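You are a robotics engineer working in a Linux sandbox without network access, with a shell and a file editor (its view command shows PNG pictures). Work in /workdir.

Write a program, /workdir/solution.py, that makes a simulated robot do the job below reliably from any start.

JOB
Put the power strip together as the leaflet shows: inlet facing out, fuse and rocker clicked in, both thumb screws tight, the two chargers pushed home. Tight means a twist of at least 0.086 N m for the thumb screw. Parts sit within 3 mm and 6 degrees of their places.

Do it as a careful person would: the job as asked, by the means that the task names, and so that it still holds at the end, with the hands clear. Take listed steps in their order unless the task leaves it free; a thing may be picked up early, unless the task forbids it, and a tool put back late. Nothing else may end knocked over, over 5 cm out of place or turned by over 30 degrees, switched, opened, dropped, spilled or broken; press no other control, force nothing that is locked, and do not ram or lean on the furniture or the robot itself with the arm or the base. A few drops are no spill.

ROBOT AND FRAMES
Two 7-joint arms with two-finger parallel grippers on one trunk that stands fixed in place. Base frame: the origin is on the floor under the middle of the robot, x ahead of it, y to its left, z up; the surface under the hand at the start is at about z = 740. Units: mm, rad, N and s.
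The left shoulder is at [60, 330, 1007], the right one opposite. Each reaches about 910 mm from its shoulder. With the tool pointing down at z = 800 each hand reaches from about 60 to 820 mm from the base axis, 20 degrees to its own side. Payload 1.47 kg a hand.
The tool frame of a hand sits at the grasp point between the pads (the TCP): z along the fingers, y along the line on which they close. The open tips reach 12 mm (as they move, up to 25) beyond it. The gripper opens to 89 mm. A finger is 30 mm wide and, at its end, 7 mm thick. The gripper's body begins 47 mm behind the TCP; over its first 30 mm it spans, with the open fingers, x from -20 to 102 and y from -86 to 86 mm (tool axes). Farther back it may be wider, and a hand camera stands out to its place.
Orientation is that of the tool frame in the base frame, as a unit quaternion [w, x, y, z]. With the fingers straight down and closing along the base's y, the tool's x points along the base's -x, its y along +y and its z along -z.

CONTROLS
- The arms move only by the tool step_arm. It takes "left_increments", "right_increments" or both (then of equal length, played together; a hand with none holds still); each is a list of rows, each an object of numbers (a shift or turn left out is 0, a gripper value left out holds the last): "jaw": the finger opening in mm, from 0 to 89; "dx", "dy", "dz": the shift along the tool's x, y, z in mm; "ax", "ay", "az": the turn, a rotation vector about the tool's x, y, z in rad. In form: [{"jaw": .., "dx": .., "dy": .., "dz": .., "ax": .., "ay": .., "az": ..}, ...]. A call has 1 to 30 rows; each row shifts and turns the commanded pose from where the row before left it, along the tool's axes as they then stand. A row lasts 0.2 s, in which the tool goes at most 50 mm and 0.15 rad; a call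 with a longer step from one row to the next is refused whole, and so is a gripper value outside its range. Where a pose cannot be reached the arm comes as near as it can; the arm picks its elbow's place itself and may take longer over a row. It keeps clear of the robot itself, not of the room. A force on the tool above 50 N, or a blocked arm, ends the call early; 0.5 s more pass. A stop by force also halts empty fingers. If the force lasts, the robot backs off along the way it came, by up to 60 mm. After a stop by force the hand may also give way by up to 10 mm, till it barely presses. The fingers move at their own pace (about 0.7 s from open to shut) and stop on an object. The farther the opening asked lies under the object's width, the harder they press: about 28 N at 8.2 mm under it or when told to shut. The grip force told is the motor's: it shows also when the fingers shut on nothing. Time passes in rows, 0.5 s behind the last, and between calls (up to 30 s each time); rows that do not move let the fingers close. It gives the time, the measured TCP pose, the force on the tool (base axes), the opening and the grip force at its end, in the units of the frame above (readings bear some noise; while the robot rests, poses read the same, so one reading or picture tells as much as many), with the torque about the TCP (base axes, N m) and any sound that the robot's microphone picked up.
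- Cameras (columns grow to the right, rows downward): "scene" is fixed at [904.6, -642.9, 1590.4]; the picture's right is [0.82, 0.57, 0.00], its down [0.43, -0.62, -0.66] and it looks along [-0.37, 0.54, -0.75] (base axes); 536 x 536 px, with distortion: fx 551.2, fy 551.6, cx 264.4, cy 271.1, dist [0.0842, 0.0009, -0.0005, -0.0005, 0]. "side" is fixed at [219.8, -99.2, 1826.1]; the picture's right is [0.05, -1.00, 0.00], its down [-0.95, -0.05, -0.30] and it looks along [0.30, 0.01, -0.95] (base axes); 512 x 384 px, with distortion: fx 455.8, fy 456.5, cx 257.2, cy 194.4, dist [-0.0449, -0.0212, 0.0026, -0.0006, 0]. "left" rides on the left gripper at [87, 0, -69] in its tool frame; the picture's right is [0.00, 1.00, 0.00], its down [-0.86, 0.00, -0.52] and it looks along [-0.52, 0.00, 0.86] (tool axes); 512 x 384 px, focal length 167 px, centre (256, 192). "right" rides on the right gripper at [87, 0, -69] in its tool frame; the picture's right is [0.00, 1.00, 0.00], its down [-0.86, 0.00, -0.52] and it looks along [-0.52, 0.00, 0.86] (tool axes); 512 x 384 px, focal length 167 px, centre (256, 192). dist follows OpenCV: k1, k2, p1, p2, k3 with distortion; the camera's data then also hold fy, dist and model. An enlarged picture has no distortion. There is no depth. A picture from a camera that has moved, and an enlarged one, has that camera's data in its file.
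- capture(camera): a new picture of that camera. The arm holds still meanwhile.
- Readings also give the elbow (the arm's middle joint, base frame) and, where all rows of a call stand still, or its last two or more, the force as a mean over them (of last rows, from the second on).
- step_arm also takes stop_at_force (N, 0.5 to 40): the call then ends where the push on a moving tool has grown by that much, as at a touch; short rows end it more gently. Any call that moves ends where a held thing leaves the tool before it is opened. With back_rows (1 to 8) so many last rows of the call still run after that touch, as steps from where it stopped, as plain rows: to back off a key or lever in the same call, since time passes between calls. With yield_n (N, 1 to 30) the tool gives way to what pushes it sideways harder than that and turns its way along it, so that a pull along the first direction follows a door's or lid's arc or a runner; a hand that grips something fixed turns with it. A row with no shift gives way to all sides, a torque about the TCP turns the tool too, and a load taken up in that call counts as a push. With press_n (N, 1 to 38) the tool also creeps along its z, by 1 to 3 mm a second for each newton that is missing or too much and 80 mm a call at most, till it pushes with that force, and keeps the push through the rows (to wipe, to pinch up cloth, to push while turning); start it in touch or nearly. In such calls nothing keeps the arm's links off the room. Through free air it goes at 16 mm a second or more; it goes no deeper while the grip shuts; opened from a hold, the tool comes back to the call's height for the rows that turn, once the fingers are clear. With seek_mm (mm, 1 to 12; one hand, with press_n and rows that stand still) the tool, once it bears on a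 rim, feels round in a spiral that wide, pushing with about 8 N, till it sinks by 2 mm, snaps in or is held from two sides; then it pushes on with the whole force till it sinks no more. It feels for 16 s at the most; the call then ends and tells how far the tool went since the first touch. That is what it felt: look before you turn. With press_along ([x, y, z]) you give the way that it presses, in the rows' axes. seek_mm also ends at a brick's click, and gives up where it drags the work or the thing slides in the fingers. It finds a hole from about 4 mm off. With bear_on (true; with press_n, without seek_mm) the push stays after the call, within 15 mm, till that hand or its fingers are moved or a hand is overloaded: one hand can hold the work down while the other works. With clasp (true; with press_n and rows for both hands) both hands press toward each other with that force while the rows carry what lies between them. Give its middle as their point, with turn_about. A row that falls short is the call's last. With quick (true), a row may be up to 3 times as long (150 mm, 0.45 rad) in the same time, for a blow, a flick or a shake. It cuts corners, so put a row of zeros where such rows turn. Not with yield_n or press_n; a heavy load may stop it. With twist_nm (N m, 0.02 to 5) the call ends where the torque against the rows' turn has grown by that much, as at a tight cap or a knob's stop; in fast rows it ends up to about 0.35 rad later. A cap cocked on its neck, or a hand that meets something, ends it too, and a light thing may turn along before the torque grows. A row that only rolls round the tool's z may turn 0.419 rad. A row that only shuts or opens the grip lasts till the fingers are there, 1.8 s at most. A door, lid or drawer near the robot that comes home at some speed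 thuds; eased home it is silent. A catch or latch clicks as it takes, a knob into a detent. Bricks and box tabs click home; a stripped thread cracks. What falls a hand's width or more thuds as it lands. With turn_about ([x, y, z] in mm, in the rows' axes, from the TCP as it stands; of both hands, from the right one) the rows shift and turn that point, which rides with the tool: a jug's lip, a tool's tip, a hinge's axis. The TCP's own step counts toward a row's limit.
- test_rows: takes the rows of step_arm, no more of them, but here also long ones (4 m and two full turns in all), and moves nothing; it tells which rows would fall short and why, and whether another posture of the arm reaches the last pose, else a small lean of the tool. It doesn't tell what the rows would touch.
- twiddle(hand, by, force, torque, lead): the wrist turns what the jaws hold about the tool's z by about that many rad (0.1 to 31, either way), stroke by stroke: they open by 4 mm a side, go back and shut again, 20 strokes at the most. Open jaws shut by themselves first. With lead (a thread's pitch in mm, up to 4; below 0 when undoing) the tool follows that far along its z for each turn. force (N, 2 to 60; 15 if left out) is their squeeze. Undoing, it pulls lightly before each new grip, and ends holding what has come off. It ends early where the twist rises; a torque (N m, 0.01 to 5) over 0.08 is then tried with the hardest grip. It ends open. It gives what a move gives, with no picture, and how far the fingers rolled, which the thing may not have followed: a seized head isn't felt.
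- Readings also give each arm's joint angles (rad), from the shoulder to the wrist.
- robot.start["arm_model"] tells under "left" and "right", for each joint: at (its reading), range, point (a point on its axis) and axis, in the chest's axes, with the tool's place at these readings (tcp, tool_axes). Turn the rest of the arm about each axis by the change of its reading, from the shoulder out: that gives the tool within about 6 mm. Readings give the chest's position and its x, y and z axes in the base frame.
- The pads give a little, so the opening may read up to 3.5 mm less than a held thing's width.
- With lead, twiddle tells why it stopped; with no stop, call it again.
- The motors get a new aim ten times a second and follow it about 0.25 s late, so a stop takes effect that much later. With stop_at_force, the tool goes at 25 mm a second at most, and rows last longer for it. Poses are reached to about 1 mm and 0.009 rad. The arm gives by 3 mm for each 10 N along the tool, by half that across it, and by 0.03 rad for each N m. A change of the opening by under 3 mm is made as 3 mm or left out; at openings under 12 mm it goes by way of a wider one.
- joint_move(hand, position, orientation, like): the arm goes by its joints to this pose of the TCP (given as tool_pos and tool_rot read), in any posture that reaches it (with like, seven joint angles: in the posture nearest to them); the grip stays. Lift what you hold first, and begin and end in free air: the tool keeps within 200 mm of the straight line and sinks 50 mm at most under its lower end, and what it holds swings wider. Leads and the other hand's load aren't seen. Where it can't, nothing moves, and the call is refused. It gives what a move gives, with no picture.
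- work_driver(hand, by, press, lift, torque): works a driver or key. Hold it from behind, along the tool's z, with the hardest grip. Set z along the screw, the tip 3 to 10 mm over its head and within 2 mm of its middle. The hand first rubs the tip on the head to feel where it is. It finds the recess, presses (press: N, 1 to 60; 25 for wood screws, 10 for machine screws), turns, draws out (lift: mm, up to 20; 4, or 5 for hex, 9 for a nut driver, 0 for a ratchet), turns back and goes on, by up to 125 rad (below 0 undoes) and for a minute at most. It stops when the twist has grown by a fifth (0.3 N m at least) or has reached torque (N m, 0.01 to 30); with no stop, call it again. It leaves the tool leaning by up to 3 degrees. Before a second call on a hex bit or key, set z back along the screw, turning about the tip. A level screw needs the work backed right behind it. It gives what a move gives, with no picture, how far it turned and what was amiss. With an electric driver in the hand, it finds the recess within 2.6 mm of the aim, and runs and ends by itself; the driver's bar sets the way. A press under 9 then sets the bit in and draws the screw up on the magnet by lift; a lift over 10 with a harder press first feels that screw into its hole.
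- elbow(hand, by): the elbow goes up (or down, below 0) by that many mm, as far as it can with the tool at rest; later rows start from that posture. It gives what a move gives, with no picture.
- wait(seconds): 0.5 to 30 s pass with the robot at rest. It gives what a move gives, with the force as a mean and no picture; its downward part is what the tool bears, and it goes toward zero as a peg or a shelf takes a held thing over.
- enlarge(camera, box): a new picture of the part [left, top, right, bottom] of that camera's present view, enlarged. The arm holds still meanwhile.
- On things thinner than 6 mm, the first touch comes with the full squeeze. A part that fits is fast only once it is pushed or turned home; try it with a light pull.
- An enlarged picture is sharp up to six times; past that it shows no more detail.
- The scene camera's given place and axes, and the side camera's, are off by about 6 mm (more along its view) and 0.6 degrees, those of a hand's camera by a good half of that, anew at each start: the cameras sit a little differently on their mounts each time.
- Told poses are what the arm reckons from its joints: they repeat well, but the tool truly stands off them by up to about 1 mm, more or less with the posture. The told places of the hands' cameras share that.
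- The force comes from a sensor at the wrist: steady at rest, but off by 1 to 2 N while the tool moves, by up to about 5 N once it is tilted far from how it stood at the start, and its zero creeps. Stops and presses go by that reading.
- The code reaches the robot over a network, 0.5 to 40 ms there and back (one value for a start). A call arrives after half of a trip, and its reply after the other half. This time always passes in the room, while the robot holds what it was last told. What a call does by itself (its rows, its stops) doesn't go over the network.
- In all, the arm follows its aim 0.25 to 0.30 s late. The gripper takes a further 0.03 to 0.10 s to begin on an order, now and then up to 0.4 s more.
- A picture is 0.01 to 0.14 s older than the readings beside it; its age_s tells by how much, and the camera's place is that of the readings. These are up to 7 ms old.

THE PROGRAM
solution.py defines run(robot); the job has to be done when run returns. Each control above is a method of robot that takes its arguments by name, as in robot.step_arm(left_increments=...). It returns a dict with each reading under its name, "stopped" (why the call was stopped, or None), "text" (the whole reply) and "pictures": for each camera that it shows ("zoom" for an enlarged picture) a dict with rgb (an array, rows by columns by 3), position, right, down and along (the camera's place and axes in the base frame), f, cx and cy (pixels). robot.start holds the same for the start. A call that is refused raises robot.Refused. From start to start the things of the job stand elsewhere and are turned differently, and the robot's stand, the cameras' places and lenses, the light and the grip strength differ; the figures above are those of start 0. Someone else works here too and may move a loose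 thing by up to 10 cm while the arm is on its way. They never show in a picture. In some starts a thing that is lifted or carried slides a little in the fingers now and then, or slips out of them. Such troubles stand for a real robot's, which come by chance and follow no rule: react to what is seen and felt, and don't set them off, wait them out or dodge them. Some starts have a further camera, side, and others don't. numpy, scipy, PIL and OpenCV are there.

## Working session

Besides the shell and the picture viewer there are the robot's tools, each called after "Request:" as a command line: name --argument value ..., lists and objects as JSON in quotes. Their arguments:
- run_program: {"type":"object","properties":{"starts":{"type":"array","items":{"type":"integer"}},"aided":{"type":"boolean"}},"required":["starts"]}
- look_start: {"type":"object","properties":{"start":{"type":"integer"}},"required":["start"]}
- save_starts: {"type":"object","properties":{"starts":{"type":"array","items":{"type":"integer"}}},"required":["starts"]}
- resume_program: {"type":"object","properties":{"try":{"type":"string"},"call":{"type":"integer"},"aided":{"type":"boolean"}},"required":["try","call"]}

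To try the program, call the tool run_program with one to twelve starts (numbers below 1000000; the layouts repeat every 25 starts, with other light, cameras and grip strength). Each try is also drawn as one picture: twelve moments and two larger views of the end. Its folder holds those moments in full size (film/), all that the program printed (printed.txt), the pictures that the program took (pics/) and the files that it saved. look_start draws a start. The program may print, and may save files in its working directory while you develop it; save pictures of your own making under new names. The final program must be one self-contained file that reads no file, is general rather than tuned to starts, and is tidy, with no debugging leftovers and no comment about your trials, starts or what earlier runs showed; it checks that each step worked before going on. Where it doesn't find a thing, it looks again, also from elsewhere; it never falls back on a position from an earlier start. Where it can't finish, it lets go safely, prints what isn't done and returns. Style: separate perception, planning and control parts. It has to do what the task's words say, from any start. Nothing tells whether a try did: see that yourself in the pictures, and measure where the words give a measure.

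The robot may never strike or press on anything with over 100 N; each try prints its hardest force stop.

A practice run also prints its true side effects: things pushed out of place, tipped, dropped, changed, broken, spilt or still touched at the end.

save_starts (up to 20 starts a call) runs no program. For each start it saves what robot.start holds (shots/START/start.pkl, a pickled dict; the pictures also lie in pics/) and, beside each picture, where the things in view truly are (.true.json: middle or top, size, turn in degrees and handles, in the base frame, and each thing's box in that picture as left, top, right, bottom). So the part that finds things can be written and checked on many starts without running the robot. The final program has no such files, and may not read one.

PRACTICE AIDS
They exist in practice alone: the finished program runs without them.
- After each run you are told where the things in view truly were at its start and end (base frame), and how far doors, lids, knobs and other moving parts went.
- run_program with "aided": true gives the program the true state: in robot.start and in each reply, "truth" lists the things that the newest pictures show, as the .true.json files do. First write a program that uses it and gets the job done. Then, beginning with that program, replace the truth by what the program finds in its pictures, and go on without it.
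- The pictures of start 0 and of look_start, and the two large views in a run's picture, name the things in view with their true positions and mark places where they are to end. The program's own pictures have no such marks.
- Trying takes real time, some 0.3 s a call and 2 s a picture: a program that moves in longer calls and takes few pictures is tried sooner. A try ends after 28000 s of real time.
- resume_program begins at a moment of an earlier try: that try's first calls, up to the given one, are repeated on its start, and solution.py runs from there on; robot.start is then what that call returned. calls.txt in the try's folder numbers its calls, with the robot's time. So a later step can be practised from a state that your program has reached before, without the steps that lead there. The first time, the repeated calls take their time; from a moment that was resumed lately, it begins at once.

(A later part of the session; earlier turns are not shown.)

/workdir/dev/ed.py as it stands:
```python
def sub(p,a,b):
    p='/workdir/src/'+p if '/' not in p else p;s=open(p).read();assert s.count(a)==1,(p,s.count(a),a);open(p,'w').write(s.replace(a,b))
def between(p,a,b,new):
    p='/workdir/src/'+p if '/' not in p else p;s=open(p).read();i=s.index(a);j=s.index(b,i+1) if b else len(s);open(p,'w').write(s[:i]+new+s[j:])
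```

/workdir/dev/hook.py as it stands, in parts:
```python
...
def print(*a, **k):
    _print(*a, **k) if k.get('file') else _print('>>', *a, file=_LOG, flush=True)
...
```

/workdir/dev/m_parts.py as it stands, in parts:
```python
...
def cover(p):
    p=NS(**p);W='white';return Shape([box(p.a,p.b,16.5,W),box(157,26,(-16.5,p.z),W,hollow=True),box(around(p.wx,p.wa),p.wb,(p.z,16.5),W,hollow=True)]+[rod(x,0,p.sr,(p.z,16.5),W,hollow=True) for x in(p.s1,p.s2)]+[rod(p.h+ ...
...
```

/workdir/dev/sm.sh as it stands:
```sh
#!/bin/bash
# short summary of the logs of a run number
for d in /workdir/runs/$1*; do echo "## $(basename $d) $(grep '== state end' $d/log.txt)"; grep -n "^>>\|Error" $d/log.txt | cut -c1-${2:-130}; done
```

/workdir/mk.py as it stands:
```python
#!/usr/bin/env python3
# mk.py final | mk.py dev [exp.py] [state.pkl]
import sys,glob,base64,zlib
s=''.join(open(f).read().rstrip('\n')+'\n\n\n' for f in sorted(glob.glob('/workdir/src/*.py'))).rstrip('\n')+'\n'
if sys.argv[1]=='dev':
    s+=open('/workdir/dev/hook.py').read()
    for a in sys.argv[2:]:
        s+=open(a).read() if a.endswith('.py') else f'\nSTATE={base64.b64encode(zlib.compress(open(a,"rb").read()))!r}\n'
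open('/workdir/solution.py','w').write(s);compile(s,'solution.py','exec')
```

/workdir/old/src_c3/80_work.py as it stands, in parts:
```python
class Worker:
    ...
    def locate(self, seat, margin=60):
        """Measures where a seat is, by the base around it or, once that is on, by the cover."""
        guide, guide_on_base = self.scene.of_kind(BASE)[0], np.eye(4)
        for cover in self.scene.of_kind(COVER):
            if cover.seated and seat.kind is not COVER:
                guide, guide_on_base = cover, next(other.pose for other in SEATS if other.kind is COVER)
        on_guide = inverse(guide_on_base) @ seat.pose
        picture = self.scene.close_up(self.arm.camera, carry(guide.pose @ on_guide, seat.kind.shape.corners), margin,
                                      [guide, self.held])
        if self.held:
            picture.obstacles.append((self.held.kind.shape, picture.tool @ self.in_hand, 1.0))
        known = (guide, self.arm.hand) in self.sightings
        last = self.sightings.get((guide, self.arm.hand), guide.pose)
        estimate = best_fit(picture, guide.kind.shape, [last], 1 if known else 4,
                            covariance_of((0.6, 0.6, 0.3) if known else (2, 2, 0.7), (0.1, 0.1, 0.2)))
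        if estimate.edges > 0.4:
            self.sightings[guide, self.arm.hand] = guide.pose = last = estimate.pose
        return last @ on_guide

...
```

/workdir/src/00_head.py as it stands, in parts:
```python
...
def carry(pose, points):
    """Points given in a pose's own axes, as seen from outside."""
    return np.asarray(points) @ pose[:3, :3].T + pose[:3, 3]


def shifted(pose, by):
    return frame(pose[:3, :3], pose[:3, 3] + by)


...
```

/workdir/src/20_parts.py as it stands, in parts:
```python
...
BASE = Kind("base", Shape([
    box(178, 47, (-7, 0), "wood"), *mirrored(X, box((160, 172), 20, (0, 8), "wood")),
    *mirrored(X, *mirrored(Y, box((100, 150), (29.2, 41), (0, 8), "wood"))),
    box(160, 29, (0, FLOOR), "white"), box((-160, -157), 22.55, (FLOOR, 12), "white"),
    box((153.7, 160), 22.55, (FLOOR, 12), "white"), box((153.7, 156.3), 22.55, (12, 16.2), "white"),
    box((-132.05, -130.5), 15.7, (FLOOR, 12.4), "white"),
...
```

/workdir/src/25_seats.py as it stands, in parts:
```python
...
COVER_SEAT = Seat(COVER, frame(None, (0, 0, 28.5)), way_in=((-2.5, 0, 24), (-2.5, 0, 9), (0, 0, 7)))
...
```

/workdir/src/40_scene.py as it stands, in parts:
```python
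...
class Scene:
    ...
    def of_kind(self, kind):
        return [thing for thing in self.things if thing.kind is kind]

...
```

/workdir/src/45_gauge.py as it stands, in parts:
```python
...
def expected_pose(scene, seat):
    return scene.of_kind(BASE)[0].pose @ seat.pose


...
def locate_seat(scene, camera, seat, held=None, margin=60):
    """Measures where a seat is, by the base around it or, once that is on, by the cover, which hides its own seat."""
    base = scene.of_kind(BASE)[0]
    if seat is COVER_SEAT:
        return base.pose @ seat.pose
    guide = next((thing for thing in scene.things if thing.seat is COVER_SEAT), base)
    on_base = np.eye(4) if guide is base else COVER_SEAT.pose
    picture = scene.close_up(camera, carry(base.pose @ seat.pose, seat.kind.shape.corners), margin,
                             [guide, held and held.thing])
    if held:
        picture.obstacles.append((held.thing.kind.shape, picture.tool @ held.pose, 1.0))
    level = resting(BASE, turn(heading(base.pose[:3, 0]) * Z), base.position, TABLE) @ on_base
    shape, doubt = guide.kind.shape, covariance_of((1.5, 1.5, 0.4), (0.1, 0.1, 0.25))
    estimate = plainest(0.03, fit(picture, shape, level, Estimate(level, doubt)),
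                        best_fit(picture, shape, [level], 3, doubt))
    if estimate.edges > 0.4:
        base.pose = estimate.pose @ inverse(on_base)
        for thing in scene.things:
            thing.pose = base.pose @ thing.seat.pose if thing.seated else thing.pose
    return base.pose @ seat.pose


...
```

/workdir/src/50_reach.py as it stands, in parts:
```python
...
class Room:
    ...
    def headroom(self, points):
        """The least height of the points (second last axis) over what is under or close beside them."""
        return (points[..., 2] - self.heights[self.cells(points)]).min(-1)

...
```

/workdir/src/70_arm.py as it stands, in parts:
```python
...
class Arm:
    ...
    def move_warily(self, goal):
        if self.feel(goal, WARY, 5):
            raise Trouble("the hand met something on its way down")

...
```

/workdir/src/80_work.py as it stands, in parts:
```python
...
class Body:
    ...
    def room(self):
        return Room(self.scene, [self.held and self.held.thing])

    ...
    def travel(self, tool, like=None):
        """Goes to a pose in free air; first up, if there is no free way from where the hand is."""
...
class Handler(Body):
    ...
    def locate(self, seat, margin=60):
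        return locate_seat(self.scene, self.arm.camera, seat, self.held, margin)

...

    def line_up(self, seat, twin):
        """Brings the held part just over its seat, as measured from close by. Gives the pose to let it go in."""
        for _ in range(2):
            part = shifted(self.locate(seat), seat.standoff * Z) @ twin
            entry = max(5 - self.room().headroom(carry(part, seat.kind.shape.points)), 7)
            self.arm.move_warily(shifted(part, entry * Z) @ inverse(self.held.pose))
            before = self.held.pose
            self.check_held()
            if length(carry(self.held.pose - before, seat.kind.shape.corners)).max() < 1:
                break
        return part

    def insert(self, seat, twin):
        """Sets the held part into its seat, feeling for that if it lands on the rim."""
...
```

```bash
cd /workdir && cp solution.py old/solution_030.py && cp -r src old/src_030 && ls runs/030_start1532 && head -3 runs/030_start1532/calls.txt | cut -c1-300; grep -n "seek" runs/030_start1532/calls.txt | cut -c1-200; ls runs/030_start1532/pics | wc -l; cat runs/030_start1532/printed.txt
```

```text
calls.txt
film
film.png
pics
printed.txt
solution.py
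1 0.1 s enlarge
2 0.1 s enlarge
3 0.2 s enlarge
870
fuse: the fingers shut to 0.0 mm, not on the fuse
socket cup: the part slipped from the fingers
cover: the cover doesn't sit as it should
cover: the cover doesn't go into its seat
cover: the cover doesn't sit as it should
cover: the cover doesn't sit as it should
yellow charger: the part slipped from the fingers
The power strip is assembled.
```

View /workdir/runs/030_start1532/film.png

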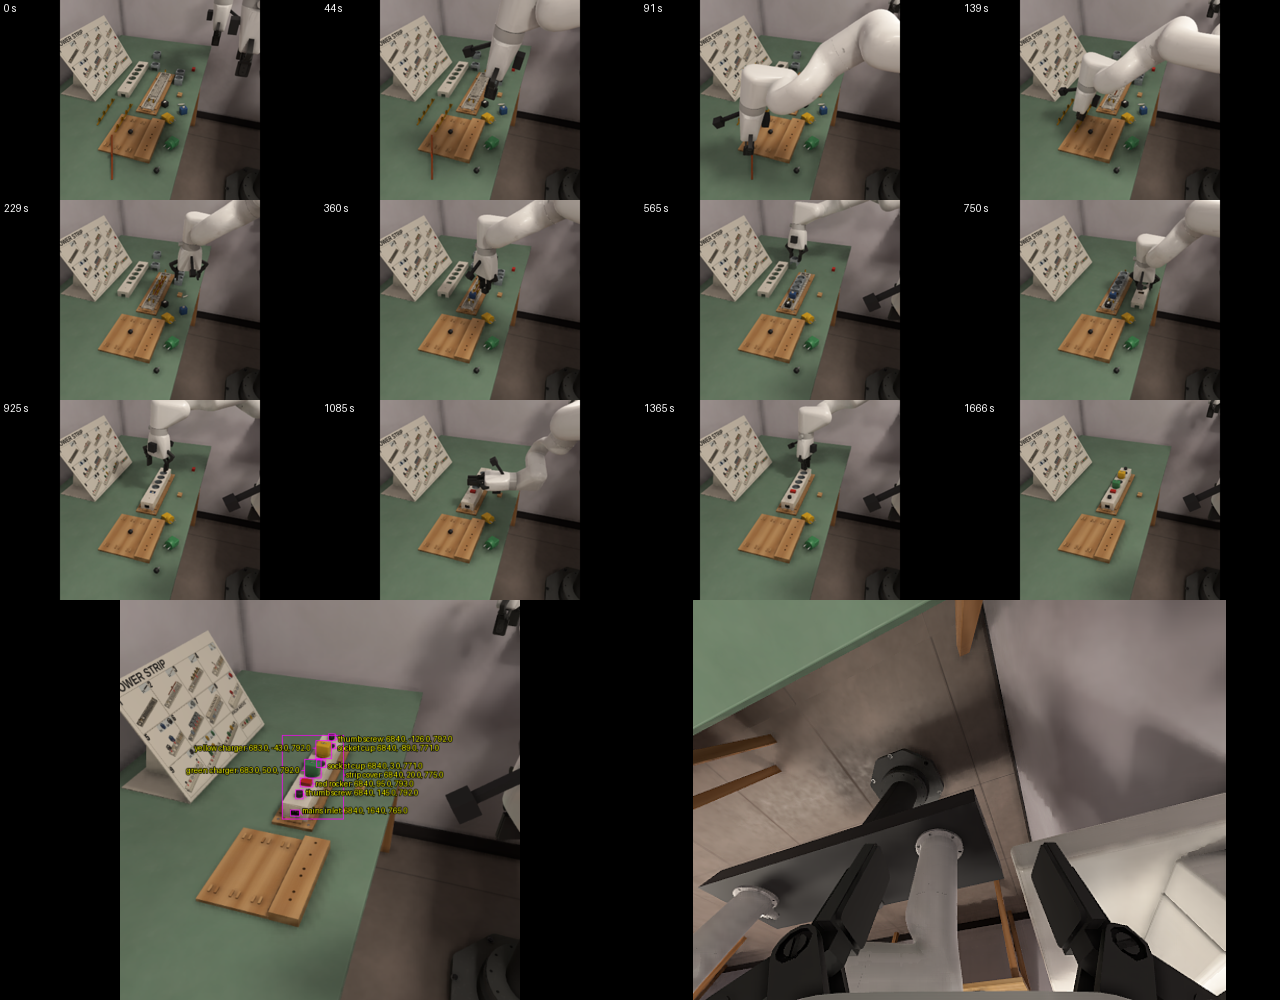

